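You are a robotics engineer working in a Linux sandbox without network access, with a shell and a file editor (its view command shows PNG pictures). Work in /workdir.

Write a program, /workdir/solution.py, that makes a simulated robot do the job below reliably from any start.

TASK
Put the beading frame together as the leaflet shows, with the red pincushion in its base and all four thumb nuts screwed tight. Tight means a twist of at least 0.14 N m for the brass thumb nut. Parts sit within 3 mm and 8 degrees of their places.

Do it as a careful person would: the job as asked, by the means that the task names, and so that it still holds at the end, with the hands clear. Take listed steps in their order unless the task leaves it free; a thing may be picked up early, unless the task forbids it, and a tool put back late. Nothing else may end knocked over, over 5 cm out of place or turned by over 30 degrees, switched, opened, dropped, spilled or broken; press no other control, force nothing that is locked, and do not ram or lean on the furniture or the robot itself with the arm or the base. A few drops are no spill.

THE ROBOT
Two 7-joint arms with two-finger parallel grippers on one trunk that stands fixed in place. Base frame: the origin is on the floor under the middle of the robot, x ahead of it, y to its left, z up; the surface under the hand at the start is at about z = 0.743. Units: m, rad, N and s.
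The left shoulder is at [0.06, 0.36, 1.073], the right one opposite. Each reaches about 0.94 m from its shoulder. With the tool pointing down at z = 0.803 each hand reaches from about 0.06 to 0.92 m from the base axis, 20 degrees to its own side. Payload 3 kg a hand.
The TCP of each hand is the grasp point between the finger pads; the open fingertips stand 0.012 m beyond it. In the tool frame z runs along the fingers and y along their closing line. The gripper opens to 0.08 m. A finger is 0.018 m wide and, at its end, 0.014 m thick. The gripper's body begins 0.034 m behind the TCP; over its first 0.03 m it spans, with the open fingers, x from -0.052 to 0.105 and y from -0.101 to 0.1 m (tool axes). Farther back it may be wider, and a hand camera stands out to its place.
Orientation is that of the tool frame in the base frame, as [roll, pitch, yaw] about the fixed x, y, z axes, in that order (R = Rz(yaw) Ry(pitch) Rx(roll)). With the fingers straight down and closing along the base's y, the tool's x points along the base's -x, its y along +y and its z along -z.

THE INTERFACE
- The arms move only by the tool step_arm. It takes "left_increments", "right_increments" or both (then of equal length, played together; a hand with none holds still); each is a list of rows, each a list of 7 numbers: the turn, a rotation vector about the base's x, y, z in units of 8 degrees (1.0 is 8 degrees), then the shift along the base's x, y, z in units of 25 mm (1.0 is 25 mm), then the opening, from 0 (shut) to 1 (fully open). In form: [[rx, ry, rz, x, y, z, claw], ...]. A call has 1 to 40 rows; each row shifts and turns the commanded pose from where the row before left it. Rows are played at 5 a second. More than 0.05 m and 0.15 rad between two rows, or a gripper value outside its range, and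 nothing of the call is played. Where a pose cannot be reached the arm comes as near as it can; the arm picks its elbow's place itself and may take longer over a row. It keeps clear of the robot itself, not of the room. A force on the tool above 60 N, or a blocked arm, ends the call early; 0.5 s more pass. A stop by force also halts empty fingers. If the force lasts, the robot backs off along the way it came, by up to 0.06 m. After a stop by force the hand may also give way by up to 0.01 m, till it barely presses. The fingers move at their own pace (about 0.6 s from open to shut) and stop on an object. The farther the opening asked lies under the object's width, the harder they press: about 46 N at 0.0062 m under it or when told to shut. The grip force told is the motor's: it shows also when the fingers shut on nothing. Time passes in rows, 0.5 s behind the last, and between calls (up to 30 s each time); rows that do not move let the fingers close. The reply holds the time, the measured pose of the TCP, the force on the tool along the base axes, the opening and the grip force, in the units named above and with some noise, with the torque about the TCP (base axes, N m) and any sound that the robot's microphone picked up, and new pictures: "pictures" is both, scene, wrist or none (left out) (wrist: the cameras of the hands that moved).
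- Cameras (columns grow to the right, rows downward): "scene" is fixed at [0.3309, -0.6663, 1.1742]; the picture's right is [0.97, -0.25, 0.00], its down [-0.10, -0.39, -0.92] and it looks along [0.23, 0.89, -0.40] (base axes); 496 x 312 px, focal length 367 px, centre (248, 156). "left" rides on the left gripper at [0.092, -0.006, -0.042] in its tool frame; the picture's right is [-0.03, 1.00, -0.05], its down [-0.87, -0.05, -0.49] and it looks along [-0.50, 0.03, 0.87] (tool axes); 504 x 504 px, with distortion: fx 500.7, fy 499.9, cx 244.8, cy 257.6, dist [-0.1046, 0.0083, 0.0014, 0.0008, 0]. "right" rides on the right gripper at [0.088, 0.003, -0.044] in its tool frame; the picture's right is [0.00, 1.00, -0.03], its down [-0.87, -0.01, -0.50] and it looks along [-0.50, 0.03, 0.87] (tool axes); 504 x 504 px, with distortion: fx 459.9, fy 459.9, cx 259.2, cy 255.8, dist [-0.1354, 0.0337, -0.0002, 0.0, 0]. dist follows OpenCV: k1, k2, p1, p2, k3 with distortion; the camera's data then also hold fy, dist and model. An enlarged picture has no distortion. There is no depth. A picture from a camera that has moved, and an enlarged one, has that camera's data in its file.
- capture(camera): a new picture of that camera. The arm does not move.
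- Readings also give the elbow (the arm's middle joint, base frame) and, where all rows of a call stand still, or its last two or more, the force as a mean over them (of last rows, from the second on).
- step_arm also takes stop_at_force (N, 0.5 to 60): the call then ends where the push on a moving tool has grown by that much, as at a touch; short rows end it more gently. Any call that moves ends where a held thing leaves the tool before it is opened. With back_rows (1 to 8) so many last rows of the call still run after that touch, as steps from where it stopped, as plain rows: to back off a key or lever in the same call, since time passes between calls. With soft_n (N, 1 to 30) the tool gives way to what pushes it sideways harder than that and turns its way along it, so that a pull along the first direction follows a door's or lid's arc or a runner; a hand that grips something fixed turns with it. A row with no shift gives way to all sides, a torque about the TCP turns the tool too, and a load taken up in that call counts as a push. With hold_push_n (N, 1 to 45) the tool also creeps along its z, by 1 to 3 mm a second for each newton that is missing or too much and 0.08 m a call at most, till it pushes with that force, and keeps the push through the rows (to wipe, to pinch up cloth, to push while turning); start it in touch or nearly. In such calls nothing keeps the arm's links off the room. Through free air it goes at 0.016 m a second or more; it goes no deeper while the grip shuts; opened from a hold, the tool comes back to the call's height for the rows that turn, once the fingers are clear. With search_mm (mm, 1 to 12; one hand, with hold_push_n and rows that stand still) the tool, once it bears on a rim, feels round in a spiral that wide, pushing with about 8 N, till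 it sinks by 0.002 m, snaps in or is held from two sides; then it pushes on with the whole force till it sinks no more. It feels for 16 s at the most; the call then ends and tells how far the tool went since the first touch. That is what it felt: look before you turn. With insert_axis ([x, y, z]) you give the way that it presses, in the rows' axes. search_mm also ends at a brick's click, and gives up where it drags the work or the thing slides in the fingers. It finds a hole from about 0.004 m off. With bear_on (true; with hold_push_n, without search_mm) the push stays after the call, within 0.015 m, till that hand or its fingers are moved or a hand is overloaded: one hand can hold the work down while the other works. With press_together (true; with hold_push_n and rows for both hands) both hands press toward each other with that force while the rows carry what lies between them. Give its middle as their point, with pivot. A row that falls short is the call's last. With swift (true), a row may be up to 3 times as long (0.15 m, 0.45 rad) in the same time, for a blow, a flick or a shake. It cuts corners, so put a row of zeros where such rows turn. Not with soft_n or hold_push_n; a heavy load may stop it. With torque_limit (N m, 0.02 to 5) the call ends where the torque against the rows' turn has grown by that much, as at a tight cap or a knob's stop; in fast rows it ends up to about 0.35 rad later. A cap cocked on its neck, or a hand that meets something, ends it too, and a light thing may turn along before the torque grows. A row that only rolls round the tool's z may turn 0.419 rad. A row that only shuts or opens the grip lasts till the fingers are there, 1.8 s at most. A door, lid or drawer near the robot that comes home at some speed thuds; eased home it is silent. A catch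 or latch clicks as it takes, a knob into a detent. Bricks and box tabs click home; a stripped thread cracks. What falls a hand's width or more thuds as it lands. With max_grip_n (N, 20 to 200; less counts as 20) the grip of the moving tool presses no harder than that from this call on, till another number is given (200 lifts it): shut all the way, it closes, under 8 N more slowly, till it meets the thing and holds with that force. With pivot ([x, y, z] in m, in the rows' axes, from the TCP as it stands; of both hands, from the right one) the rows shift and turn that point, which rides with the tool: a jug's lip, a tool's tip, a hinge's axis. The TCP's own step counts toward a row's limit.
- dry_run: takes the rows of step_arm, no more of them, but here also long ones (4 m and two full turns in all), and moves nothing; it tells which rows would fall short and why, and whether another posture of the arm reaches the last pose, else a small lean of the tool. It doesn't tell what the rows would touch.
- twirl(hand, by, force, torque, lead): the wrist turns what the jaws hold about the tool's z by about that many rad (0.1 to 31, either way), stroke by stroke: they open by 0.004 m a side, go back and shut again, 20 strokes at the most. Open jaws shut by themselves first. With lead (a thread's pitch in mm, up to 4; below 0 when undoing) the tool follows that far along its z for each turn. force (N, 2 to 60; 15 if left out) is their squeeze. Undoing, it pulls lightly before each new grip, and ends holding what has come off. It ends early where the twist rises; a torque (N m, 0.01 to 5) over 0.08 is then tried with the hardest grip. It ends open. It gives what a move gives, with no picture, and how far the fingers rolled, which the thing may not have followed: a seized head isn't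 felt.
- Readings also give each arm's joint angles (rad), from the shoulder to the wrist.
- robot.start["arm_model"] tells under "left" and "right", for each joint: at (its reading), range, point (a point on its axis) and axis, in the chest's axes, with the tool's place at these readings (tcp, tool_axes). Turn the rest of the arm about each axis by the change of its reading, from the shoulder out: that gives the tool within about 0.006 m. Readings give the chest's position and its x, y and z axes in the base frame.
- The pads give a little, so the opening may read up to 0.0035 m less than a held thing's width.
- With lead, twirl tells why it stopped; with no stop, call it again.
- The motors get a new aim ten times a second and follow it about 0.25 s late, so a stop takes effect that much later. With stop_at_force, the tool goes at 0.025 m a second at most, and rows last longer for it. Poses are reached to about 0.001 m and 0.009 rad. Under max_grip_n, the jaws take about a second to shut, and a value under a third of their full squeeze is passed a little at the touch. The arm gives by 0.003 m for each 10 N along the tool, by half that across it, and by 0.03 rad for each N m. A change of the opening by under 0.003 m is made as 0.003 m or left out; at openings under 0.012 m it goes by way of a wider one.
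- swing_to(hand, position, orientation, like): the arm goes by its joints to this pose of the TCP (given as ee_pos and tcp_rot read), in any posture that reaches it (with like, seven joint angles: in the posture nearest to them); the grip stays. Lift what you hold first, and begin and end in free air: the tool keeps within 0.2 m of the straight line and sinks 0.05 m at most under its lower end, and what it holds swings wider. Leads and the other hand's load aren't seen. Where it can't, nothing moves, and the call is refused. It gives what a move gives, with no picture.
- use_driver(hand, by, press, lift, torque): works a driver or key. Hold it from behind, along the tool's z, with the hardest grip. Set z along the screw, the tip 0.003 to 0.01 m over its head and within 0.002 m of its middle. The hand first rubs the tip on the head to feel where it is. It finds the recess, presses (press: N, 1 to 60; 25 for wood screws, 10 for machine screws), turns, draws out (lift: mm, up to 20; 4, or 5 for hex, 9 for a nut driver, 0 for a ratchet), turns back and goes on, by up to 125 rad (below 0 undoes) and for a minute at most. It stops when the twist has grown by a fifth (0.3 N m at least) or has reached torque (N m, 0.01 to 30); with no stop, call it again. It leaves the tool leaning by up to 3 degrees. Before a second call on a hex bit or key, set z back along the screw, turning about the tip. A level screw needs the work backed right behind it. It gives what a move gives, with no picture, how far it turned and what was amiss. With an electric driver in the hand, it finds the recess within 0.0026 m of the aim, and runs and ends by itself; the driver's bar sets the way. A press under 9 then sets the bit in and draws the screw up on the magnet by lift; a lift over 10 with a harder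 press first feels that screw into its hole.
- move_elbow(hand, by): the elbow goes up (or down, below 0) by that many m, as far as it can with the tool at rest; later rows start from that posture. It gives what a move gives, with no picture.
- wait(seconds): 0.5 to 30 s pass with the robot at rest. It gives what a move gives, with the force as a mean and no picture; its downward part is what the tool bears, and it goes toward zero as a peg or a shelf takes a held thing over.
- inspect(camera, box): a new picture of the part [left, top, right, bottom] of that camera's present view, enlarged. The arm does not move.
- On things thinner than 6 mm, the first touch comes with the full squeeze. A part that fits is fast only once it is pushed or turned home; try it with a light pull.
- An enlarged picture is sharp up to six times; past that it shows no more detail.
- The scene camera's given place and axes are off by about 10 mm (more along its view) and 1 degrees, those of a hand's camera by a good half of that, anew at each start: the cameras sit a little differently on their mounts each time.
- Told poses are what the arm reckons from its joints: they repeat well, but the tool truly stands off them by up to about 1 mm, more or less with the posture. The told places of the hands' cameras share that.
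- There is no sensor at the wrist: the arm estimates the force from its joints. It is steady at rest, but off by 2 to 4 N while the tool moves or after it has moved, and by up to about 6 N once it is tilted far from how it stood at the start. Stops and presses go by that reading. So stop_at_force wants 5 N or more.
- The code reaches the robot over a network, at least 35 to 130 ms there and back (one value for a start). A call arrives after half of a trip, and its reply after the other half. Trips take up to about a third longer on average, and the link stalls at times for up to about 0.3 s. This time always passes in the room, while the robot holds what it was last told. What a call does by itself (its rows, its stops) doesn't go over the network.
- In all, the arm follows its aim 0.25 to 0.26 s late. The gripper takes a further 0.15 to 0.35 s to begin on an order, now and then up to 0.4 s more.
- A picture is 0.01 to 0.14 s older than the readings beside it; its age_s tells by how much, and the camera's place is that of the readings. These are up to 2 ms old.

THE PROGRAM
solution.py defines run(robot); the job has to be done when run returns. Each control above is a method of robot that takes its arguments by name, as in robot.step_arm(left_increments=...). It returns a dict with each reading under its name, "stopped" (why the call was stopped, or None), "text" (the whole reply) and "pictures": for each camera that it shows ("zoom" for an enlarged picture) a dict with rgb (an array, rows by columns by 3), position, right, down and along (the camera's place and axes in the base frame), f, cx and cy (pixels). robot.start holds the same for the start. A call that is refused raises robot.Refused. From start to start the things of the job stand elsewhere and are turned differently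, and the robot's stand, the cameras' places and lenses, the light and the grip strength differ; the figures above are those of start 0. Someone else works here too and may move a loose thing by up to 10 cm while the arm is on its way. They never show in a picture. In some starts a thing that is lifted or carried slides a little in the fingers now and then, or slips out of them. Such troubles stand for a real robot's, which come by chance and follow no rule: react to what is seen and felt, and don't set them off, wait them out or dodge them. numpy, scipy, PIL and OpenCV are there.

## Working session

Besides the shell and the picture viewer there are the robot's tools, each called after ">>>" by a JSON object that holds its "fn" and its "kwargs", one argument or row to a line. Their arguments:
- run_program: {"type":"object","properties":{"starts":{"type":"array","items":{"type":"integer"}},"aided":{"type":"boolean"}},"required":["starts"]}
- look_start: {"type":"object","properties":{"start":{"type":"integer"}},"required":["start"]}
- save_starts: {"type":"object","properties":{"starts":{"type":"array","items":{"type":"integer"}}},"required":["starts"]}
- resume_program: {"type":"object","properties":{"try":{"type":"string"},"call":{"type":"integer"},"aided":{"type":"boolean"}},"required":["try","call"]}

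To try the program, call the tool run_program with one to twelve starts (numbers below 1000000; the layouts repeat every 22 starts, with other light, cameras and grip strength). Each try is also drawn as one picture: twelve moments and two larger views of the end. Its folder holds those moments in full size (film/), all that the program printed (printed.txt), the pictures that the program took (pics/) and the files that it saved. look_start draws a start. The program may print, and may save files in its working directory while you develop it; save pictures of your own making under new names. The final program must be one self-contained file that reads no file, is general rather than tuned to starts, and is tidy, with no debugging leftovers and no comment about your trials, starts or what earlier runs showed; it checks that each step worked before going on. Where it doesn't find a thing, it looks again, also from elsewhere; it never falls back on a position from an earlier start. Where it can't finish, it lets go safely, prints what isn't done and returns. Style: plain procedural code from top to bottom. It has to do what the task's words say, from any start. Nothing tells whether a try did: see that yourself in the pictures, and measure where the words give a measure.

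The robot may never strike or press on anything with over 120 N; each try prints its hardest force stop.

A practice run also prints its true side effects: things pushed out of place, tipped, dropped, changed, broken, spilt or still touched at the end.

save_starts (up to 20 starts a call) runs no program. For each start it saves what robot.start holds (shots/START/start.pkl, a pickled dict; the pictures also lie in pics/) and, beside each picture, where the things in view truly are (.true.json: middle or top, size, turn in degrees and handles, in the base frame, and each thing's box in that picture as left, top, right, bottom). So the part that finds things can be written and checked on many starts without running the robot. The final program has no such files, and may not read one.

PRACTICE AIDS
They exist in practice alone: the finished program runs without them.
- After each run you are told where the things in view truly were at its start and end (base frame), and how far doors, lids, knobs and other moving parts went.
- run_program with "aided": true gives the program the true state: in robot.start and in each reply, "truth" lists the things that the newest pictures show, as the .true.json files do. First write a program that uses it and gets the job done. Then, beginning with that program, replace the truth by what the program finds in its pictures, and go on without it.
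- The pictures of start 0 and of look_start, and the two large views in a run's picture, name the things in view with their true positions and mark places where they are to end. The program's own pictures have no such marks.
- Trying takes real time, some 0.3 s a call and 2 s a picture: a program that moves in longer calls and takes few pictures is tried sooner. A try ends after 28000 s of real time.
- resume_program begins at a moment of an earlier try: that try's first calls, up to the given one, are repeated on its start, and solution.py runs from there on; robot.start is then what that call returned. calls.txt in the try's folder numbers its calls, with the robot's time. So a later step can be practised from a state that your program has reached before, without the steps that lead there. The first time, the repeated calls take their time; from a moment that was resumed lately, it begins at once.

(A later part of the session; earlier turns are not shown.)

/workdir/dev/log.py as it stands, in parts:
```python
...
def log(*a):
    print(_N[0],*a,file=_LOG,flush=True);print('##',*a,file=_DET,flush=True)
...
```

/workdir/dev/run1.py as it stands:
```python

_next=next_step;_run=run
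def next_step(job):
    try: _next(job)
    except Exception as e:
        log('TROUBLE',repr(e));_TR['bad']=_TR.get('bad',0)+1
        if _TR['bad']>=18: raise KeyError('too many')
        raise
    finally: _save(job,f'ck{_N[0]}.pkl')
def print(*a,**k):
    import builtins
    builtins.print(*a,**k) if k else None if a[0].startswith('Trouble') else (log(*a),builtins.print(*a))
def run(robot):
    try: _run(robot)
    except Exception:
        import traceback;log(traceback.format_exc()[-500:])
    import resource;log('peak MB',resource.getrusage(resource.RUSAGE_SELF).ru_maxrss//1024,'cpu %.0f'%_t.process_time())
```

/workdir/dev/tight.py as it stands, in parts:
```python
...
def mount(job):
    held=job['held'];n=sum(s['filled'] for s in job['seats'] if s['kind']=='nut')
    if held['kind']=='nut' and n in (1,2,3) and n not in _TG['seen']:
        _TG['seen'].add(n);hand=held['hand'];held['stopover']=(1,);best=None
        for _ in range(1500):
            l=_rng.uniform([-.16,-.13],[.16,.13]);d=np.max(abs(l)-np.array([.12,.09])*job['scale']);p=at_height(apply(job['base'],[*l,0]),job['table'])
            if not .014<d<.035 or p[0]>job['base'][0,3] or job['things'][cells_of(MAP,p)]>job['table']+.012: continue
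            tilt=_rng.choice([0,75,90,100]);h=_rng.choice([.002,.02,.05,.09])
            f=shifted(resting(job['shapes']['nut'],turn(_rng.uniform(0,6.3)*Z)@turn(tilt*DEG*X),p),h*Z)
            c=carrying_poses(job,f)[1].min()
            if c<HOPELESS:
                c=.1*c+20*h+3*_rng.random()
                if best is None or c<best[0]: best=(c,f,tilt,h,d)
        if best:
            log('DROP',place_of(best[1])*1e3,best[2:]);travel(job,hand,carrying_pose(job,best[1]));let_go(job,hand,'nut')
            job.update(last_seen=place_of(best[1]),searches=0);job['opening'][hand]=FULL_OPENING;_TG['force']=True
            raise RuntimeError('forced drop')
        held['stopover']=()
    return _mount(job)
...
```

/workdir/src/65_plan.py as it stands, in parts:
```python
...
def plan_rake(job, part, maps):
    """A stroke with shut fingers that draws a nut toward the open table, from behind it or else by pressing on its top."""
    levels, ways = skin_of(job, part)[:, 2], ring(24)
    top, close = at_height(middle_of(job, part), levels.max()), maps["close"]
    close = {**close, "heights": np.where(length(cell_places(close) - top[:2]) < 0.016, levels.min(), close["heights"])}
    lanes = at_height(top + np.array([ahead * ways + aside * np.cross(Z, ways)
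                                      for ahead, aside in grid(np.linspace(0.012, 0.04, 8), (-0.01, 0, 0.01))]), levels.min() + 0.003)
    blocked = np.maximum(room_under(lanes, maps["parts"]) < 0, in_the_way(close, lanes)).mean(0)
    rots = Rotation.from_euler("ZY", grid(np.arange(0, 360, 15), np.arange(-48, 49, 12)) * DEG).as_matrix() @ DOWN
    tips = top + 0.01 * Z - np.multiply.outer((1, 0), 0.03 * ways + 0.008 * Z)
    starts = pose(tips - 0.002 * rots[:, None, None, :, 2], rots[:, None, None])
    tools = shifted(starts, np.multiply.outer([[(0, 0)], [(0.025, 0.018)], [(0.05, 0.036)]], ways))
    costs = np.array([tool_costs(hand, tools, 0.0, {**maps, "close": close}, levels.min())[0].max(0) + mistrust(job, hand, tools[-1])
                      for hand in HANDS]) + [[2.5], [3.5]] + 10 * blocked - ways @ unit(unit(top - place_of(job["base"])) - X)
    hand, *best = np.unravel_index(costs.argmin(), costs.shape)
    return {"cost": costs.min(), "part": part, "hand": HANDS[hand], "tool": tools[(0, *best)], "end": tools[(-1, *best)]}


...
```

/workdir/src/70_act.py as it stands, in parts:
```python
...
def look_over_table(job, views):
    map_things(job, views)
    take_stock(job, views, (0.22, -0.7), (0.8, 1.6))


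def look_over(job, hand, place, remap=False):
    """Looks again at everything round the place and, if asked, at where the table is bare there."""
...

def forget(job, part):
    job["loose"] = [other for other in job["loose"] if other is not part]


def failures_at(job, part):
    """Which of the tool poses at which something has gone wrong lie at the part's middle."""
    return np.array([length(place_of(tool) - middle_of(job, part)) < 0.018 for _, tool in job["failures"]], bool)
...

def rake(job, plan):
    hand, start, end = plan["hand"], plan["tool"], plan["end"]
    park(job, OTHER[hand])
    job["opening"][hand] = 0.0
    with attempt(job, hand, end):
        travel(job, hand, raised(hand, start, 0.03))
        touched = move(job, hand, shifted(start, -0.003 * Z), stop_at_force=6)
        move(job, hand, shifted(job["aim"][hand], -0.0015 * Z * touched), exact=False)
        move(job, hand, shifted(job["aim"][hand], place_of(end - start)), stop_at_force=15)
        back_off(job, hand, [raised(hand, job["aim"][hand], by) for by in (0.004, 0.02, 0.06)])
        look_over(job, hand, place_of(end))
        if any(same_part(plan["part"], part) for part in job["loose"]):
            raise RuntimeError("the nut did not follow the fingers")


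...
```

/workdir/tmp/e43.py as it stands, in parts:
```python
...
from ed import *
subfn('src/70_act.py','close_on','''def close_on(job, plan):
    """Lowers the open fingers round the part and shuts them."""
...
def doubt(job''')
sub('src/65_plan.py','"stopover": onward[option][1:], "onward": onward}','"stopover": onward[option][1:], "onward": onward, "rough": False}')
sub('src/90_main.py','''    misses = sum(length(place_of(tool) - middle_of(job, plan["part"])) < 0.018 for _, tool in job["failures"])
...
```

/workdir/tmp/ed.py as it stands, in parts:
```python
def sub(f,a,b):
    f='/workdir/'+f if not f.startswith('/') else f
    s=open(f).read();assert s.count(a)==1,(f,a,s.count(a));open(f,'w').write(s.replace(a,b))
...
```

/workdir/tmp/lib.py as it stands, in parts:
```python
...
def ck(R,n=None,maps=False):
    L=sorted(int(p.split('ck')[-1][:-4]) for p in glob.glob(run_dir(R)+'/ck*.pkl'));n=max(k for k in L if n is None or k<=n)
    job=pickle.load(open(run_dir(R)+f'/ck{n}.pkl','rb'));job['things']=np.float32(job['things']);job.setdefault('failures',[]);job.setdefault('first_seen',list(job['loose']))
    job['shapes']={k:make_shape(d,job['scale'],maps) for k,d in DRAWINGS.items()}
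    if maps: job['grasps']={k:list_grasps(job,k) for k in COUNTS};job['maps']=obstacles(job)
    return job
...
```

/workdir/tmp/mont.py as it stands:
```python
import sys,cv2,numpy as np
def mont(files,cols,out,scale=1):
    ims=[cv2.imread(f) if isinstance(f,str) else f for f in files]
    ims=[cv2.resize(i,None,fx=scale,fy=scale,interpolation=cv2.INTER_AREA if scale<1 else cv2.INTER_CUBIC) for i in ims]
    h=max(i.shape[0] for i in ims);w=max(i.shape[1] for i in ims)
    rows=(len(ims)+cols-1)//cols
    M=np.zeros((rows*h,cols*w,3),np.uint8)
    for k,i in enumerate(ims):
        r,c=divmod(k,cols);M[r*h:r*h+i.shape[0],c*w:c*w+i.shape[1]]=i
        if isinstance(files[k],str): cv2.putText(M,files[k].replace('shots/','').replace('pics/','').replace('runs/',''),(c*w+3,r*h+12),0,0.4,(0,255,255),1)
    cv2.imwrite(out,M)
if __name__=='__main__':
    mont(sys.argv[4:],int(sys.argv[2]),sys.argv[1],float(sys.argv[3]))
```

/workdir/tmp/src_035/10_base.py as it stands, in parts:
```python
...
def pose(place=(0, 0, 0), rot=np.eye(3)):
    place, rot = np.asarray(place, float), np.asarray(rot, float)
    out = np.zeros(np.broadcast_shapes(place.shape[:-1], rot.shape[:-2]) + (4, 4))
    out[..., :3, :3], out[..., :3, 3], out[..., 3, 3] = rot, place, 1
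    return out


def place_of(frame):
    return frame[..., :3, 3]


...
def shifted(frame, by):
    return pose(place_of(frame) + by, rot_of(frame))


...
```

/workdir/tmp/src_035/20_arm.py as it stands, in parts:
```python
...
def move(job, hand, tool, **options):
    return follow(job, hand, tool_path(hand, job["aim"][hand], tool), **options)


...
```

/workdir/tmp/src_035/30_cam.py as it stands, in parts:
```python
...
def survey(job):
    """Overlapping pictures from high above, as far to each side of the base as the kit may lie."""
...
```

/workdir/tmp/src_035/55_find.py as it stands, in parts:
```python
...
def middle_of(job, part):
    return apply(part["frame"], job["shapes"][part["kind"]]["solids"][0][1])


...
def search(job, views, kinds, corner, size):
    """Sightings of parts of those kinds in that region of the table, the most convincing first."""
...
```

>>> {"fn": "run_program", "kwargs": {
  "starts": [221,245,251,254,236,239],
  "aided": true
}}

```text
start 221: the program ran to its end; ended at 2789 s after 1662 calls; force stops 0; side effects: none; picture: runs/037_start221/film.png
truly, at the start (base frame, m): red pincushion middle [0.405, -0.04, 0.76], turned -99.0 degrees; frame leg middle [0.702, 0.084, 0.793], turned 3.0 degrees; frame leg middle [0.715, 0.03, 0.793], turned 104.0 degrees; frame leg middle [0.648, 0.071, 0.793], turned -80.0 degrees; frame leg middle [0.661, 0.016, 0.793], turned -75.0 degrees; side slat middle [0.587, 0.436, 0.761], turned 128.0 degrees; taped roller middle [0.534, 0.53, 0.767], turned -145.0 degrees; side slat middle [0.558, 0.492, 0.761], turned 118.0 degrees; taped roller middle [0.507, 0.564, 0.767], turned 37.0 degrees; brass thumb nut middle [0.498, 0.189, 0.743], turned -111.0 degrees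; brass thumb nut middle [0.557, -0.153, 0.743], turned -4.0 degrees; brass thumb nut middle [0.744, -0.046, 0.743], turned -110.0 degrees; brass thumb nut middle [0.522, 0.133, 0.743], turned -9.0 degrees; leg block middle [0.646, 0.041, 0.746], turned -76.0 degrees; nut board middle [0.647, -0.111, 0.742], turned -80.0 degrees; spray bottle middle [0.92, 0.016, 0.871], turned 140.0 degrees
truly, at the end (base frame, m): frame leg middle [0.566, 0.321, 0.799], turned 8.0 degrees; frame leg middle [0.694, 0.345, 0.799], turned 99.0 degrees; frame leg middle [0.602, 0.135, 0.799], turned -81.0 degrees; frame leg middle [0.729, 0.16, 0.799], turned -81.0 degrees; side slat middle [0.63, 0.333, 0.827], turned 100.0 degrees; taped roller middle [0.584, 0.228, 0.838], turned 101.0 degrees; side slat middle [0.666, 0.147, 0.827], turned 101.0 degrees; taped roller middle [0.711, 0.252, 0.838], turned 101.0 degrees; brass thumb nut middle [0.694, 0.345, 0.851], turned 18.0 degrees; brass thumb nut middle [0.602, 0.135, 0.851], turned 41.0 degrees; brass thumb nut middle [0.729, 0.16, 0.851], turned 159.0 degrees
A nut is down and has stood 0.26 N m or more three times.
A nut is down and has stood 0.24 N m or more three times.
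A nut is down and has stood 0.23 N m or more three times.
A nut is down and has stood 0.24 N m or more three times.
The frame is together and its four nuts are tight.

start 245: the program ran to its end; ended at 2982 s after 1777 calls; force stops 0; side effects: none; picture: runs/037_start245/film.png
truly, at the start (base frame, m): red pincushion middle [0.507, 0.005, 0.763], turned 114.0 degrees; frame leg middle [0.811, -0.155, 0.795], turned 86.0 degrees; frame leg middle [0.807, -0.21, 0.795], turned 171.0 degrees; frame leg middle [0.756, -0.151, 0.795], turned -179.0 degrees; frame leg middle [0.752, -0.206, 0.795], turned -5.0 degrees; side slat middle [0.733, 0.264, 0.764], turned 86.0 degrees; taped roller middle [0.777, 0.37, 0.77], turned 172.0 degrees; side slat middle [0.771, 0.307, 0.764], turned 77.0 degrees; taped roller middle [0.779, 0.414, 0.77], turned -12.0 degrees; brass thumb nut middle [0.761, -0.291, 0.746], turned 22.0 degrees; brass thumb nut middle [0.809, -0.259, 0.746], turned 157.0 degrees; brass thumb nut middle [0.526, -0.156, 0.746], turned -149.0 degrees; brass thumb nut middle [0.642, -0.298, 0.756], turned -22.0 degrees; spray bottle middle [0.499, 0.448, 0.874], turned -137.0 degrees; beading frame base middle [0.676, 0.071, 0.752], turned -55.0 degrees; nut board middle [0.594, -0.299, 0.744], turned -86.0 degrees
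truly, at the end (base frame, m): red pincushion middle [0.677, 0.071, 0.774], turned 106.0 degrees; frame leg middle [0.678, -0.042, 0.801], turned -147.0 degrees; frame leg middle [0.57, 0.111, 0.801], turned -148.0 degrees; frame leg middle [0.783, 0.032, 0.801], turned -58.0 degrees; side slat middle [0.73, -0.005, 0.829], turned 125.0 degrees; taped roller middle [0.729, 0.107, 0.84], turned -55.0 degrees; side slat middle [0.623, 0.147, 0.829], turned 125.0 degrees; taped roller middle [0.624, 0.035, 0.84], turned -55.0 degrees; brass thumb nut middle [0.783, 0.032, 0.853], turned -56.0 degrees; brass thumb nut middle [0.678, -0.042, 0.853], turned 149.0 degrees; brass thumb nut middle [0.675, 0.184, 0.853], turned -42.0 degrees; brass thumb nut middle [0.57, 0.111, 0.853], turned -31.0 degrees
A nut is down and has stood 0.24 N m or more three times.
A nut is down and has stood 0.22 N m or more three times.
A nut is down and has stood 0.22 N m or more three times.
A nut is down and has stood 0.23 N m or more three times.
The frame is together and its four nuts are tight.

start 251: the program ran to its end; ended at 2888 s after 1579 calls; force stops 0; side effects: none; picture: runs/037_start251/film.png
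truly, at the start (base frame, m): red pincushion middle [0.871, 0.199, 0.77], turned 5.0 degrees; frame leg middle [0.687, 0.154, 0.801], turned 33.0 degrees; frame leg middle [0.715, 0.109, 0.801], turned 40.0 degrees; frame leg middle [0.641, 0.126, 0.801], turned 19.0 degrees; frame leg middle [0.67, 0.081, 0.801], turned 122.0 degrees; side slat middle [0.522, 0.506, 0.771], turned -84.0 degrees; taped roller middle [0.518, 0.591, 0.777], turned -173.0 degrees; side slat middle [0.529, 0.548, 0.771], turned 100.0 degrees; taped roller middle [0.527, 0.643, 0.777], turned -173.0 degrees; brass thumb nut middle [0.607, -0.024, 0.753], turned 109.0 degrees; brass thumb nut middle [0.712, -0.064, 0.763], turned -126.0 degrees; brass thumb nut middle [0.615, -0.102, 0.753], turned -152.0 degrees; brass thumb nut middle [0.801, -0.037, 0.753], turned -147.0 degrees; purple flower trim middle [0.677, -0.183, 0.768], turned -43.0 degrees; nut board middle [0.703, -0.055, 0.751], turned -83.0 degrees; leg block middle [0.648, 0.099, 0.756], turned -58.0 degrees
truly, at the end (base frame, m): red pincushion middle [0.669, 0.345, 0.78], turned -81.0 degrees; frame leg middle [0.651, 0.237, 0.807], turned 22.0 degrees; frame leg middle [0.687, 0.454, 0.807], turned 23.0 degrees; frame leg middle [0.763, 0.289, 0.807], turned 112.0 degrees; side slat middle [0.707, 0.264, 0.833], turned -65.0 degrees; taped roller middle [0.725, 0.372, 0.844], turned 115.0 degrees; side slat middle [0.631, 0.429, 0.833], turned 115.0 degrees; taped roller middle [0.614, 0.32, 0.844], turned 115.0 degrees; brass thumb nut middle [0.651, 0.237, 0.857], turned 14.0 degrees; brass thumb nut middle [0.763, 0.289, 0.857], turned -49.0 degrees; brass thumb nut middle [0.575, 0.401, 0.857], turned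 -93.0 degrees; brass thumb nut middle [0.687, 0.454, 0.857], turned -165.0 degrees
A nut is down and has stood 0.24 N m or more three times.
A nut is down and has stood 0.22 N m or more three times.
A nut is down and has stood 0.26 N m or more three times.
A nut is down and has stood 0.22 N m or more three times.
The frame is together and its four nuts are tight.

start 254: the program ran to its end; ended at 2786 s after 1699 calls; force stops 0; side effects: none; picture: runs/037_start254/film.png
truly, at the start (base frame, m): red pincushion middle [0.574, -0.011, 0.759], turned -75.0 degrees; frame leg middle [0.774, -0.091, 0.791], turned -1.0 degrees; frame leg middle [0.781, -0.145, 0.791], turned -171.0 degrees; frame leg middle [0.72, -0.097, 0.791], turned 108.0 degrees; frame leg middle [0.727, -0.151, 0.791], turned 97.0 degrees; side slat middle [0.509, 0.242, 0.762], turned 80.0 degrees; taped roller middle [0.515, 0.346, 0.768], turned 179.0 degrees; side slat middle [0.525, 0.305, 0.762], turned 87.0 degrees; taped roller middle [0.53, 0.405, 0.768], turned -3.0 degrees; brass thumb nut middle [0.584, -0.102, 0.743], turned 109.0 degrees; brass thumb nut middle [0.606, -0.233, 0.743], turned 87.0 degrees; brass thumb nut middle [0.867, -0.133, 0.743], turned -98.0 degrees; brass thumb nut middle [0.699, -0.316, 0.753], turned 98.0 degrees; bar board middle [0.526, 0.328, 0.747], turned -93.0 degrees; spray bottle middle [0.566, -0.424, 0.871], turned -16.0 degrees; beading frame base middle [0.72, 0.142, 0.749], turned -100.0 degrees
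truly, at the end (base frame, m): red pincushion middle [0.72, 0.143, 0.77], turned -71.0 degrees; frame leg middle [0.765, 0.04, 0.797], turned -12.0 degrees; frame leg middle [0.641, 0.063, 0.797], turned 166.0 degrees; frame leg middle [0.799, 0.222, 0.797], turned 76.0 degrees; frame leg middle [0.674, 0.245, 0.797], turned 167.0 degrees; side slat middle [0.703, 0.053, 0.825], turned 80.0 degrees; taped roller middle [0.658, 0.155, 0.835], turned -101.0 degrees; side slat middle [0.736, 0.234, 0.825], turned 80.0 degrees; taped roller middle [0.783, 0.132, 0.835], turned 80.0 degrees; brass thumb nut middle [0.674, 0.245, 0.848], turned 120.0 degrees; brass thumb nut middle [0.641, 0.063, 0.848], turned -36.0 degrees; brass thumb nut middle [0.799, 0.222, 0.848], turned 47.0 degrees; brass thumb nut middle [0.765, 0.04, 0.848], turned -145.0 degrees
A nut is down and has stood 0.25 N m or more three times.
A nut is down and has stood 0.22 N m or more three times.
A nut is down and has stood 0.24 N m or more three times.
A nut is down and has stood 0.22 N m or more three times.
The frame is together and its four nuts are tight.

start 236: the program ran to its end; ended at 2332 s after 1414 calls; force stops 0; side effects: none; picture: runs/037_start236/film.png
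truly, at the start (base frame, m): red pincushion middle [0.82, -0.358, 0.765], turned -165.0 degrees; frame leg middle [0.763, -0.107, 0.797], turned 66.0 degrees; frame leg middle [0.741, -0.157, 0.797], turned 55.0 degrees; frame leg middle [0.714, -0.086, 0.797], turned -18.0 degrees; frame leg middle [0.692, -0.135, 0.797], turned 66.0 degrees; side slat middle [0.672, 0.287, 0.768], turned -88.0 degrees; taped roller middle [0.686, 0.382, 0.774], turned -179.0 degrees; side slat middle [0.67, 0.334, 0.768], turned 92.0 degrees; taped roller middle [0.667, 0.428, 0.774], turned 2.0 degrees; brass thumb nut middle [0.546, -0.089, 0.749], turned 127.0 degrees; brass thumb nut middle [0.65, -0.339, 0.749], turned 23.0 degrees; brass thumb nut middle [0.559, -0.311, 0.749], turned -26.0 degrees; brass thumb nut middle [0.758, -0.25, 0.749], turned -94.0 degrees; purple flower trim middle [0.562, -0.395, 0.763], turned -66.0 degrees; nut board middle [0.648, -0.237, 0.747], turned -110.0 degrees; pink flower trim middle [0.622, -0.409, 0.763], turned -29.0 degrees
truly, at the end (base frame, m): red pincushion middle [0.751, 0.092, 0.776], turned -74.0 degrees; frame leg middle [0.655, 0.037, 0.803], turned 60.0 degrees; frame leg middle [0.767, -0.018, 0.803], turned 62.0 degrees; frame leg middle [0.735, 0.201, 0.803], turned -28.0 degrees; frame leg middle [0.847, 0.146, 0.803], turned 60.0 degrees; side slat middle [0.792, 0.174, 0.83], turned -116.0 degrees; taped roller middle [0.696, 0.12, 0.84], turned -116.0 degrees; side slat middle [0.712, 0.01, 0.83], turned 64.0 degrees; taped roller middle [0.807, 0.065, 0.84], turned -116.0 degrees; brass thumb nut middle [0.735, 0.201, 0.853], turned 40.0 degrees; brass thumb nut middle [0.767, -0.018, 0.853], turned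 43.0 degrees; brass thumb nut middle [0.847, 0.146, 0.853], turned -78.0 degrees; brass thumb nut middle [0.655, 0.037, 0.853], turned 43.0 degrees
A nut is down and has stood 0.25 N m or more three times.
A nut is down and has stood 0.24 N m or more three times.
A nut is down and has stood 0.23 N m or more three times.
A nut is down and has stood 0.22 N m or more three times.
The frame is together and its four nuts are tight.

start 239: the program ran to its end; ended at 3565 s after 2050 calls; force stops 0; side effects: none; picture: runs/037_start239/film.png
truly, at the start (base frame, m): red pincushion middle [0.609, 0.057, 0.772], turned -71.0 degrees; frame leg middle [0.837, -0.165, 0.805], turned -22.0 degrees; frame leg middle [0.828, -0.219, 0.805], turned -113.0 degrees; frame leg middle [0.783, -0.156, 0.805], turned -18.0 degrees; frame leg middle [0.774, -0.21, 0.805], turned 84.0 degrees; side slat middle [0.678, 0.268, 0.775], turned 25.0 degrees; taped roller middle [0.765, 0.311, 0.781], turned 130.0 degrees; side slat middle [0.737, 0.27, 0.775], turned 38.0 degrees; taped roller middle [0.792, 0.341, 0.781], turned -47.0 degrees; brass thumb nut middle [0.733, -0.365, 0.756], turned 51.0 degrees; brass thumb nut middle [0.601, -0.268, 0.756], turned -34.0 degrees; brass thumb nut middle [0.647, -0.388, 0.756], turned 106.0 degrees; brass thumb nut middle [0.752, -0.312, 0.756], turned 149.0 degrees; nut board middle [0.671, -0.32, 0.754], turned -103.0 degrees; purple flower trim middle [0.581, -0.453, 0.77], turned -71.0 degrees; bar board middle [0.74, 0.293, 0.759], turned -137.0 degrees
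truly, at the end (base frame, m): red pincushion middle [0.754, 0.021, 0.783], turned 133.0 degrees; frame leg middle [0.802, -0.081, 0.811], turned -10.0 degrees; frame leg middle [0.676, -0.059, 0.811], turned -10.0 degrees; frame leg middle [0.833, 0.102, 0.811], turned -102.0 degrees; side slat middle [0.77, 0.113, 0.838], turned -100.0 degrees; taped roller middle [0.818, 0.01, 0.849], turned -100.0 degrees; side slat middle [0.74, -0.071, 0.838], turned -100.0 degrees; taped roller middle [0.692, 0.032, 0.849], turned -100.0 degrees; brass thumb nut middle [0.708, 0.124, 0.862], turned -151.0 degrees; brass thumb nut middle [0.833, 0.102, 0.862], turned -126.0 degrees; brass thumb nut middle [0.676, -0.059, 0.862], turned -111.0 degrees; brass thumb nut middle [0.802, -0.081, 0.862], turned -48.0 degrees
A nut is down and has stood 0.27 N m or more three times.
A nut is down and has stood 0.23 N m or more three times.
A nut is down and has stood 0.22 N m or more three times.
A nut is down and has stood 0.22 N m or more three times.
The frame is together and its four nuts are tight.
```

```bash
cd /workdir/runs; cat > ../tmp/tg.sh <<'EOF'
cd /workdir/runs; for d in $1_*; do echo "== $d"; grep -E "TROUBLE|first touch|Error|DROP|PINCH|RAKE" $d/log.txt | grep -v "forced drop" | grep -v "PINCH.*True" | sed 's/RuntimeError//;s/np.float64//g;s/np.int64//g;s/  */ /g;s/\[ /[/g;s/\(DROP [^]]*\]\).*/\1/' | cut -c1-100; done
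EOF
bash ../tmp/tg.sh 037
```

```text
== 037_start221
727 DROP [535.8 170.5 792.9]
768 RAKE right [534.6 169.4 743.2] [0. -50.] cost 3.5 tilt 24 axis [0. -0. 1.]
792 RAKED [-37.4 19.7 1.1]
964 DROP [632.6 393. 832.9]
1006 RAKE left [631.7 394.6 742.8] [-31.2 -18. ] cost 5.4 tilt 24 axis [0. -0. 1.]
1024 RAKED [-31.4 -17.8 0.4]
1214 TROUBLE ('the nut is not where it was seen')
1241 TROUBLE ('the nut is not where it was seen')
1265 TROUBLE ('the nut is not where it was seen')
1296 TROUBLE ('the nut is not where it was seen')
1324 TROUBLE ('the nut is not where it was seen')
1351 TROUBLE ('the nut is not where it was seen')
1379 TROUBLE ('the nut is not where it was seen')
1446 DROP [524.4 372. 744.9]
1489 RAKE left [524.8 373.7 743.3] [-34.8 9.3] cost 2.8 tilt 24 axis [0. -0. 1.]
1508 RAKED [-35.2 9.7 -0.5]
== 037_start236
586 TROUBLE ('the nut has moved')
734 DROP [695.5 -34.4 798.7]
776 RAKE left [694.7 -35.1 751.3] [-31.2 18. ] cost 6.6 tilt 36 axis [0. 0. 1.]
800 RAKED [-32. 18.6 -1.3]
957 DROP [600.5 31.8 768.7]
999 RAKE right [599.1 31.4 748.9] [-36. 0.] cost 3.2 tilt 36 axis [0. -0. 1.]
1023 RAKED [-35.6 0.7 1.9]
1184 DROP [689.1 230.4 768.7]
1226 RAKE left [691.4 230.6 749.2] [-34.8 9.3] cost 4.5 tilt 24 axis [0. -0. 1.]
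1246 RAKED [-34.1 8.6 0.7]
== 037_start239
849 DROP [637.2 -107.4 757.6]
891 RAKE left [636.9 -107.5 756.9] [-43.3 25. ] cost 2.9 tilt 24 axis [0. -0. 1.]
932 RAKED [-42.6 24.4 0. ]
1020 TROUBLE ('the nut has moved')
1181 DROP [669.5 147.7 805.6]
1248 RAKE right [670.7 148.1 756.8] [-25.5 25.5] cost 4.1 tilt 36 axis [-0. -0. 1.]
1273 TROUBLE ('the nut did not follow the fingers')
1529 TROUBLE ('the nut lies otherwise than it seemed')
1546 TROUBLE ('the nut lies otherwise than it seemed')
1566 TROUBLE ('the nut lies otherwise than it seemed')
1593 TROUBLE ('something kept the fingers from the nut')
1607 TROUBLE ('the nut lies otherwise than it seemed')
1678 DROP [652.8 148.6 775.6]
1748 RAKE right [652.7 149.4 757. ] [-34.8 9.3] cost 3.7 tilt 24 axis [0. 0. 1.]
1772 TROUBLE ('the nut did not follow the fingers')
== 037_start245
803 DROP [657.2 -114. 765.7]
843 RAKE right [648.8 -102.3 752.3] [-48.3 12.9] cost 2.5 tilt 24 axis [-0.4 0.9 0. ]
864 RAKED [-7.7 -196.5 4.2]
1060 TROUBLE ('the nut is not where it was seen')
1070 TROUBLE ('the nut lies otherwise than it seemed')
1095 DROP [508.8 105.7 795.7]
1155 RAKE right [508.7 106. 747.3] [-34.8 9.3] cost 3.1 tilt 36 axis [0. -0. 1.]
1177 RAKED [-35.7 9.2 0.1]
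1332 TROUBLE ('the nut lies otherwise than it seemed')
1346 PINCH left [605. -102.6 756.9] cost 1.7 tilt 15 w 18 axis.y -0.96 False
1346 RAKE right [603.9 -101.6 752.9] [-43.3 -25. ] cost 1.8 tilt 24 axis [-0.9 0.4 0. ]
1397 TROUBLE ('the nut is not where it was seen')
1454 DROP [586.8 189.8 772. ]
1518 RAKE left [578.2 221.8 745.2] [-12.9 48.3] cost 3.6 tilt 24 axis [-0. 0. -1.]
1547 RAKED [-9. 39. -0.4]
1563 TROUBLE ('the nut lies otherwise than it seemed')
== 037_start251
643 TROUBLE ('something kept the fingers from the nut')
776 DROP [622.5 161.8 754.8]
815 TROUBLE ('the left hand did not get there: out of reach')
824 RAKE right [623.2 162. 754.9] [-34.8 -9.3] cost 3.5 tilt 12 axis [0. 0. 1.]
845 RAKED [-34.3 -10.4 -0.2]
981 DROP [525.1 433.6 802.8]
1021 RAKE left [530.5 400.9 752.8] [-34.8 -9.3] cost 6.9 tilt 48 axis [-0. -0. -1.]
1041 RAKED [-35.4 -8.7 0.6]
1053 TROUBLE ('the nut lies otherwise than it seemed')
1247 TROUBLE ('the nut is not where it was seen')
1299 DROP [645.3 186.3 802.8]
1343 RAKE right [609.6 186.7 753.3] [-18. -31.2] cost 3.2 tilt 24 axis [-0. -0. -1.]
1366 RAKED [-16.8 -30.5 -0.7]
1379 TROUBLE ('the nut lies otherwise than it seemed')
== 037_start254
789 DROP [692.5 4.5 792.7]
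848 RAKE right [692.6 2.5 744.4] [-9.3 -34.8] cost 4.0 tilt 24 axis [0. 0. 1.]
873 RAKED [-9.3 -36.7 -0.3]
1041 DROP [598.5 92.5 792.7]
1094 RAKE right [598. 91.6 743.8] [-36. 0.] cost 3.4 tilt 36 axis [0. 0. 1.]
1117 RAKED [-35. 0.3 0.3]
1302 DROP [645.2 301.4 769. ]
1369 RAKE left [667.1 329.6 742.2] [-25. 43.3] cost 3.3 tilt 24 axis [-0. 0. -1.]
1414 RAKED [-26.3 39.3 -0.2]
1439 TROUBLE ('the nut lies otherwise than it seemed')
```

```bash
cd /workdir/runs; awk '($1>=1249 && $1<=1262 || $1>=1749 && $1<=1762) && /stop_at/' 037_start239/detail.txt | sed 's/  */ /g' | cut -c1-175; grep -E "stock|examine nut" 037_start221/log.txt | sed 's/  */ /g' | cut -c1-150 | sed "s/('[lsrc]', [0-9]*), //g"; cd ../tmp; python - <<'EOF'
from lib import *
for n in (100,760,1030,1200,1214,1241,1265,1296,1324,1351,1379,1420):
    j=ck('037_start221',n);print(n,[(tuple(np.round(place_of(p['frame'])*1e3).astype(int).tolist()),round(p['score'],2)) for p in j['loose'] if p['kind']=='nut'].__repr__().replace('np.float64',''))
EOF
```

```text
1257 2014.9 step_ r {'right_increments': 1, 'stop_at_force': 6} [669.1 147.6 777.7] F [-0.5, 0.4, 2.5] T [-0.1, 0.04, -0.02] w 0.0 ["stopped in row 1 (right hand): the force o
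1259 2017.7 step_ r {'right_increments': 2, 'stop_at_force': 15} [644. 173.2 776. ] F [0.5, 0.5, 0.3] T [-0.31, -0.12, -0.3] w 0.0 []
1755 2985.7 step_ r {'right_increments': 1, 'stop_at_force': 6} [650.8 150.1 777.2] F [-0.1, 1.6, 0.5] T [-0.17, -0.19, -0.18] w 0.0 ["stopped in row 1 (right hand): the force
1757 2988.5 step_ r {'right_increments': 2, 'stop_at_force': 15} [615.9 158.7 775.6] F [-0.4, 1.3, -0.4] T [-0.01, -0.24, -0.22] w 0.0 []
128 stock [646.8 240.7 761.8] 0.9944 [('n', 72), ('
565 examine nut [ 0.2 -0.1 -0.6] tilt 0 0.68
717 examine nut [-0.1 -0.7 0.8] tilt 0 0.67
748 stock [647.6 240.5 761.8] 0.9944 [('n', 82), ('n', 62), ('n', 46)]
757 examine nut [-0.1 0. -0.1] tilt 0 0.78
768 examine nut [-0. -0. -0.] tilt 0 0.76
792 stock [647.7 240.1 761.8] 0.9944 [('n', 52), ('n', 48), ('n', 46)]
804 examine nut [0.2 0.9 1.2] tilt 0 0.76
951 examine nut [-0.1 0.1 -0.9] tilt 0 0.82
981 stock [647.3 240.5 761.8] 0.9944 [('n', 46), ('n', 40)]
992 examine nut [-0.6 0.3 -0.4] tilt 0 0.78
1006 examine nut [-0. 0.1 -0. ] tilt 0 0.74
1024 stock [647.2 240.2 761.8] 0.9944 [('n', 75), ('n', 42)]
1034 examine nut [ 0.4 -0. -0.2] tilt 0 0.79
1199 examine nut [-2. 5.3 5.7] tilt 47 0.00
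1214 stock [647. 240.2 761.8] 0.9944 [('n', 39)]
1228 examine nut [2.3 1.2 1.3] tilt 79 0.00
1241 stock [647. 240.2 761.8] 0.9944 [('n', 57)]
1252 examine nut [-2.1 2.1 7.1] tilt 91 0.17
1265 stock [646.7 240. 761.8] 0.9944 [('n', 44)]
1280 examine nut [0.8 0.4 0.2] tilt 87 0.07
1296 stock [646.7 240. 761.8] 0.9944 [('n', 57)]
1309 examine nut [-9. 1.8 5.6] tilt 41 0.05
1324 stock [646.7 240. 761.8] 0.9944 [('n', 49)]
1338 examine nut [ 2.7 -1.4 -0.8] tilt 83 0.00
1351 stock [646.7 240. 761.8] 0.9944 [('n', 35)]
1363 examine nut [-2.5 0.7 3.9] tilt 90 0.00
1379 stock [646.7 240. 761.8] 0.9944 []
1416 stock [647.2 240.3 761.8] 0.9944 [('n', 70)]
1430 examine nut [-0.2 -0.1 -0.6] tilt 0 0.77
1464 stock [647.2 240.5 761.8] 0.9944 [('n', 74)]
1476 examine nut [0. 0. 0.2] tilt 0 0.75
1489 examine nut [-0. -0.1 -0. ] tilt 0 0.76
1508 stock [646.7 240.9 761.8] 0.9944 [('n', 46)]
1518 examine nut [ 1. -0.2 0.2] tilt 0 0.77Traceback (most recent call last):
  File "<stdin>", line 3, in <module>
  File "/workdir/tmp/lib.py", line 58, in ck
    L=sorted(int(p.split('ck')[-1][:-4]) for p in glob.glob(run_dir(R)+'/ck*.pkl'));n=max(k for k in L if n is None or k<=n)
                                                                                      ~~~^^^^^^^^^^^^^^^^^^^^^^^^^^^^^^^^^^^
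ValueError: max() iterable argument is empty
```

```bash
cd /workdir/runs; python - <<'EOF'
import re,glob,numpy as np
for d in sorted(glob.glob('037_*')):
    L=open(d+'/detail.txt').read().split('\n')
    for i,l in enumerate(L):
        if l.startswith('## RAKE '):
            z=float(re.findall(r'\[([^]]*)\]',l)[0].split()[2]);t=float(re.search(r'tilt (\d+)',l)[1]);ax=float(re.findall(r'\[([^]]*)\]',l)[2].split()[2]);ln=np.hypot(*map(float,re.findall(r'\[([^]]*)\]',l)[1].split()))
            top=z+(5.75 if ax>.5 else 8.25 if ax<-.5 else 13);pred=top+10+2*np.cos(np.radians(t))-8*(ln>40)
            j=next(k for k in range(i,i+40) if "'stop_at_force': 6" in L[k])
            print(d[9:],int(t),int(ln),[(round(float(re.search(r'\} \[([^]]*)\]',L[k])[1].split()[2])-pred,1).item(),re.search(r'F \[([^]]*)\]',L[k])[1].split()[2],'S'*('stopped' in L[k])) for k in (j,j+1,j+2)])
EOF
```

```text
221 24 50 [(-1.5, '0.9', ''), (-1.7, '1.5', ''), (-1.7, '0.0', '')]
221 24 36 [(3.7, '1.0', 'S'), (3.7, '3.4', ''), (3.9, '4.0', '')]
221 24 36 [(3.7, '1.7', 'S'), (3.6, '16.7', ''), (3.6, '4.4', '')]
236 36 36 [(2.3, '2.0', 'S'), (2.3, '3.6', ''), (1.8, '5.4', '')]
236 36 36 [(5.2, '4.4', 'S'), (5.1, '4.1', ''), (4.9, '3.0', '')]
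236 24 36 [(3.6, '1.1', 'S'), (3.6, '4.6', ''), (3.4, '6.2', '')]
239 24 49 [(-2.4, '4.2', ''), (-2.4, '4.5', ''), (-2.4, '5.1', '')]
239 36 36 [(3.5, '2.5', 'S'), (3.5, '5.4', ''), (1.8, '0.3', '')]
239 24 36 [(2.6, '0.5', 'S'), (2.6, '2.2', ''), (1.0, '-0.4', '')]
245 24 49 [(-2.7, '0.8', ''), (-2.9, '0.8', ''), (-3.0, '2.0', '')]
245 36 36 [(3.6, '0.7', 'S'), (3.6, '3.3', ''), (3.6, '3.2', '')]Traceback (most recent call last):
  File "<stdin>", line 8, in <module>
StopIteration
```

```bash
cd /workdir/runs; python - <<'EOF'
import re,glob,numpy as np
for d in sorted(glob.glob('037_start25*')):
    L=open(d+'/detail.txt').read().split('\n')
    for i,l in enumerate(L):
        if l.startswith('## RAKE '):
            z=float(re.findall(r'\[([^]]*)\]',l)[0].split()[2]);t=float(re.search(r'tilt (\d+)',l)[1]);ax=float(re.findall(r'\[([^]]*)\]',l)[2].split()[2]);ln=np.hypot(*map(float,re.findall(r'\[([^]]*)\]',l)[1].split()))
            top=z+(5.75 if ax>.5 else 8.25 if ax<-.5 else 13);pred=top+10+2*np.cos(np.radians(t))-8*(ln>40)
            j=next(k for k in range(i,i+60) if "'stop_at_force': 6" in L[k])
            print(d[9:],int(t),int(ln),[(round(float(re.search(r'\} \[([^]]*)\]',L[k])[1].split()[2])-pred,1).item(),'S'*('stopped' in L[k])) for k in (j,j+2)])
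# stops while lowering for normal grasps
out=[];n=0
for d in sorted(glob.glob('03[3467]_*')):
    L=open(d+'/detail.txt').read().split('\n')
    for i,l in enumerate(L):
        if l.startswith('## TAKE '):
            z=float(re.findall(r'\[([^]]*)\]',l)[0].split()[2]);t=int(re.search(r'tilt (\d+)',l)[1]);n+=1
            for k in range(i+1,min(i+40,len(L))):
                if L[k].startswith('##'): break
                if "'stop_at_force': 10" in L[k] and 'stopped' in L[k]: out.append((l.split()[2],t,round(float(re.search(r'\} \[([^]]*)\]',L[k])[1].split()[2])-z,1)))
print(n,sorted(out))
EOF
```

```text
251 12 36 [(1.3, 'S'), (1.4, '')]
251 48 36 [(2.7, 'S'), (2.8, '')]
251 24 36 [(1.6, 'S'), (1.5, '')]
254 24 36 [(1.9, 'S'), (2.0, '')]
254 36 36 [(3.4, 'S'), (3.2, '')]
254 24 49 [(-3.1, ''), (-2.9, '')]Traceback (most recent call last):
  File "<stdin>", line 16, in <module>
TypeError: 'NoneType' object is not subscriptable
```

```bash
cd /workdir/runs; python - <<'EOF'
import re,glob,numpy as np
out=[];n=0
for d in sorted(glob.glob('03[3467]_*')):
    L=open(d+'/detail.txt').read().split('\n')
    for i,l in enumerate(L):
        if l.startswith('## TAKE ') and 'nan' not in l:
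            z=float(re.findall(r'\[([^]]*)\]',l)[0].split()[2]);t=int(re.search(r'tilt (\d+)',l)[1]);n+=1
            for k in range(i+1,min(i+40,len(L))):
                if L[k].startswith('##'): break
                if "'stop_at_force': 10" in L[k] and 'stopped' in L[k]: out.append((l.split()[2],t,round(float(re.search(r'\} \[([^]]*)\]',L[k])[1].split()[2])-z,1),d[:3]+d[9:],L[k].split()[0]))
print(n,sorted(out))
EOF
```

```text
496 [('nut', 8, 6.3, '037251', '642'), ('nut', 15, 7.6, '033129', '1195'), ('nut', 29, 15.5, '036221', '1339'), ('nut', 29, 16.3, '036221', '1401'), ('nut', 29, 16.5, '036221', '1294'), ('nut', 30, 16.0, '036221', '1359'), ('nut', 30, 16.0, '036221', '1379'), ('nut', 30, 16.6, '036221', '1316'), ('nut', 30, 17.3, '037239', '1592'), ('nut', 30, 37.9, '033112', '1364'), ('nut', 36, 1.2, '037251', '1432'), ('nut', 45, 1.7, '034154', '1150'), ('nut', 45, 7.9, '033110', '1357'), ('nut', 45, 8.2, '033110', '1221'), ('nut', 45, 8.6, '033110', '1245'), ('nut', 45, 10.6, '033110', '1290'), ('nut', 45, 11.0, '033110', '1335'), ('nut', 45, 12.2, '036234', '858'), ('nut', 45, 12.4, '033110', '1268'), ('nut', 45, 13.6, '033110', '1311'), ('nut', 45, 42.4, '033112', '1387'), ('roller', 2, 8.6, '033113', '703'), ('roller', 7, 5.3, '033113', '686'), ('roller', 17, 25.2, '033129', '588'), ('slat', 15, 3.9, '033129', '466')]
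```

```bash
cd /workdir && cat > tmp/e44.py <<'EOF'
import sys; sys.path.insert(0,'/workdir/tmp')
from ed import *
sub('src/65_plan.py','''    tips = top + 0.01 * Z - np.multiply.outer((1, 0), 0.03 * ways + 0.008 * Z)
    starts = pose(tips - 0.002 * rots[:, None, None, :, 2], rots[:, None, None])
    tools = shifted(starts, np.multiply.outer([[(0, 0)], [(0.025, 0.018)], [(0.05, 0.036)]], ways))
''','''    lowest_edges = 0.012 * rots[:, :, 2] - 0.009 * rots[:, :, 0] * np.sign(rots[:, 2:, 0].round(3))
    starts = pose([top - 0.034 * ways - 0.007 * Z, top - 0.002 * ways] - lowest_edges[:, None, None], rots[:, None, None])
    tools = shifted(starts, np.multiply.outer([[(0, 0)], [(0.027, 0.018)], [(0.054, 0.036)]], ways))
''')
sub('src/70_act.py','''        touched = move(job, hand, shifted(start, -0.003 * Z), stop_at_force=6)
        move(job, hand, shifted(job["aim"][hand], -0.0015 * Z * touched), exact=False)
        move(job, hand, shifted(job["aim"][hand], place_of(end - start)), stop_at_force=15)
''','''        move(job, hand, start, stop_at_force=8)
        if job["aim"][hand][2, 3] < start[2, 3] + 0.004:
            move(job, hand, shifted(start, -0.0025 * Z), exact=False)
            move(job, hand, shifted(end, -0.0025 * Z), stop_at_force=15)
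''')
sub('src/70_act.py','''        forget(job, part)
        look_over(job, hand, middle_of(job, part))
''','''        forget(job, part)
        if len(job["mistaken"]) % 3:
            look_over(job, hand, middle_of(job, part))
        else:
            look_over_table(job, survey(job)[0])
''')
sub('src/70_act.py','''def rake(job, plan):
''','''def rake(job, plan):
    """Draws a nut along the table with shut fingers and looks whether it has come along."""
''')
EOF
python tmp/e44.py; cd tmp; python q30.py | head -3; cd ..; awk 'length>138' src/*.py; sed -i 's/n in (1,2,3)/n in (2,)/' dev/tight.py; ./build.sh dev/log.py dev/run1.py dev/tight.py; cp -r src tmp/src_038; rm -rf runs/0[0-2]*/pics runs/0[0-2]*/film
```

```text
221 1286 rake 4.4 left len 36 tilt 36 pinch 5.6 grasp 4.8 1.0s
221 1130 rake 3.2 left len 36 tilt 36 pinch 6.6 grasp 50.1 1.8s
223 817 rake 5.0 right len 54 tilt 36 pinch 4.4 grasp 2.1 1.7smultiprocessing.pool.RemoteTraceback: 
"""
Traceback (most recent call last):
  File "/workdir/tmp/q30.py", line 9, in one
    print(s,n,'rake %.1f %s len %.0f tilt %.0f'%(p['cost'],p['hand'],length(place_of(p['end']-p['tool']))*1e3,np.arccos(-p['tool'][2,2])/DEG),'pinch %.1f grasp %.1f'%(q['cost'],g),'%.1fs'%t,flush=True)
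    ~~~~~^^^^^^^^^^^^^^^^^^^^^^^^^^^^^^^^^^^^^^^^^^^^^^^^^^^^^^^^^^^^^^^^^^^^^^^^^^^^^^^^^^^^^^^^^^^^^^^^^^^^^^^^^^^^^^^^^^^^^^^^^^^^^^^^^^^^^^^^^^^^^^^^^^^^^^^^^^^^^^^^^^^^^^^^^^^^^^^^^^^^^^^^^^^^^^^^
BrokenPipeError: [Errno 32] Broken pipe
"""

The above exception was the direct cause of the following exception:

Traceback (most recent call last):
  File "/workdir/tmp/q30.py", line 19, in <module>
    with Pool(2) as P: I=P.map(one,[(221,1130,1140),(221,1286,1295),(223,817,827),(229,785,799),(232,1226,1208),(229,1215,1204),(226,889,889)],1)
                         ~~~~~^^^^^^^^^^^^^^^^^^^^^^^^^^^^^^^^^^^^^^^^^^^^^^^^^^^^^^^^^^^^^^^^^^^^^^^^^^^^^^^^^^^^^^^^^^^^^^^^^^^^^^^^^^^^^^^^^^^
BrokenPipeError: [Errno 32] Broken pipe
```

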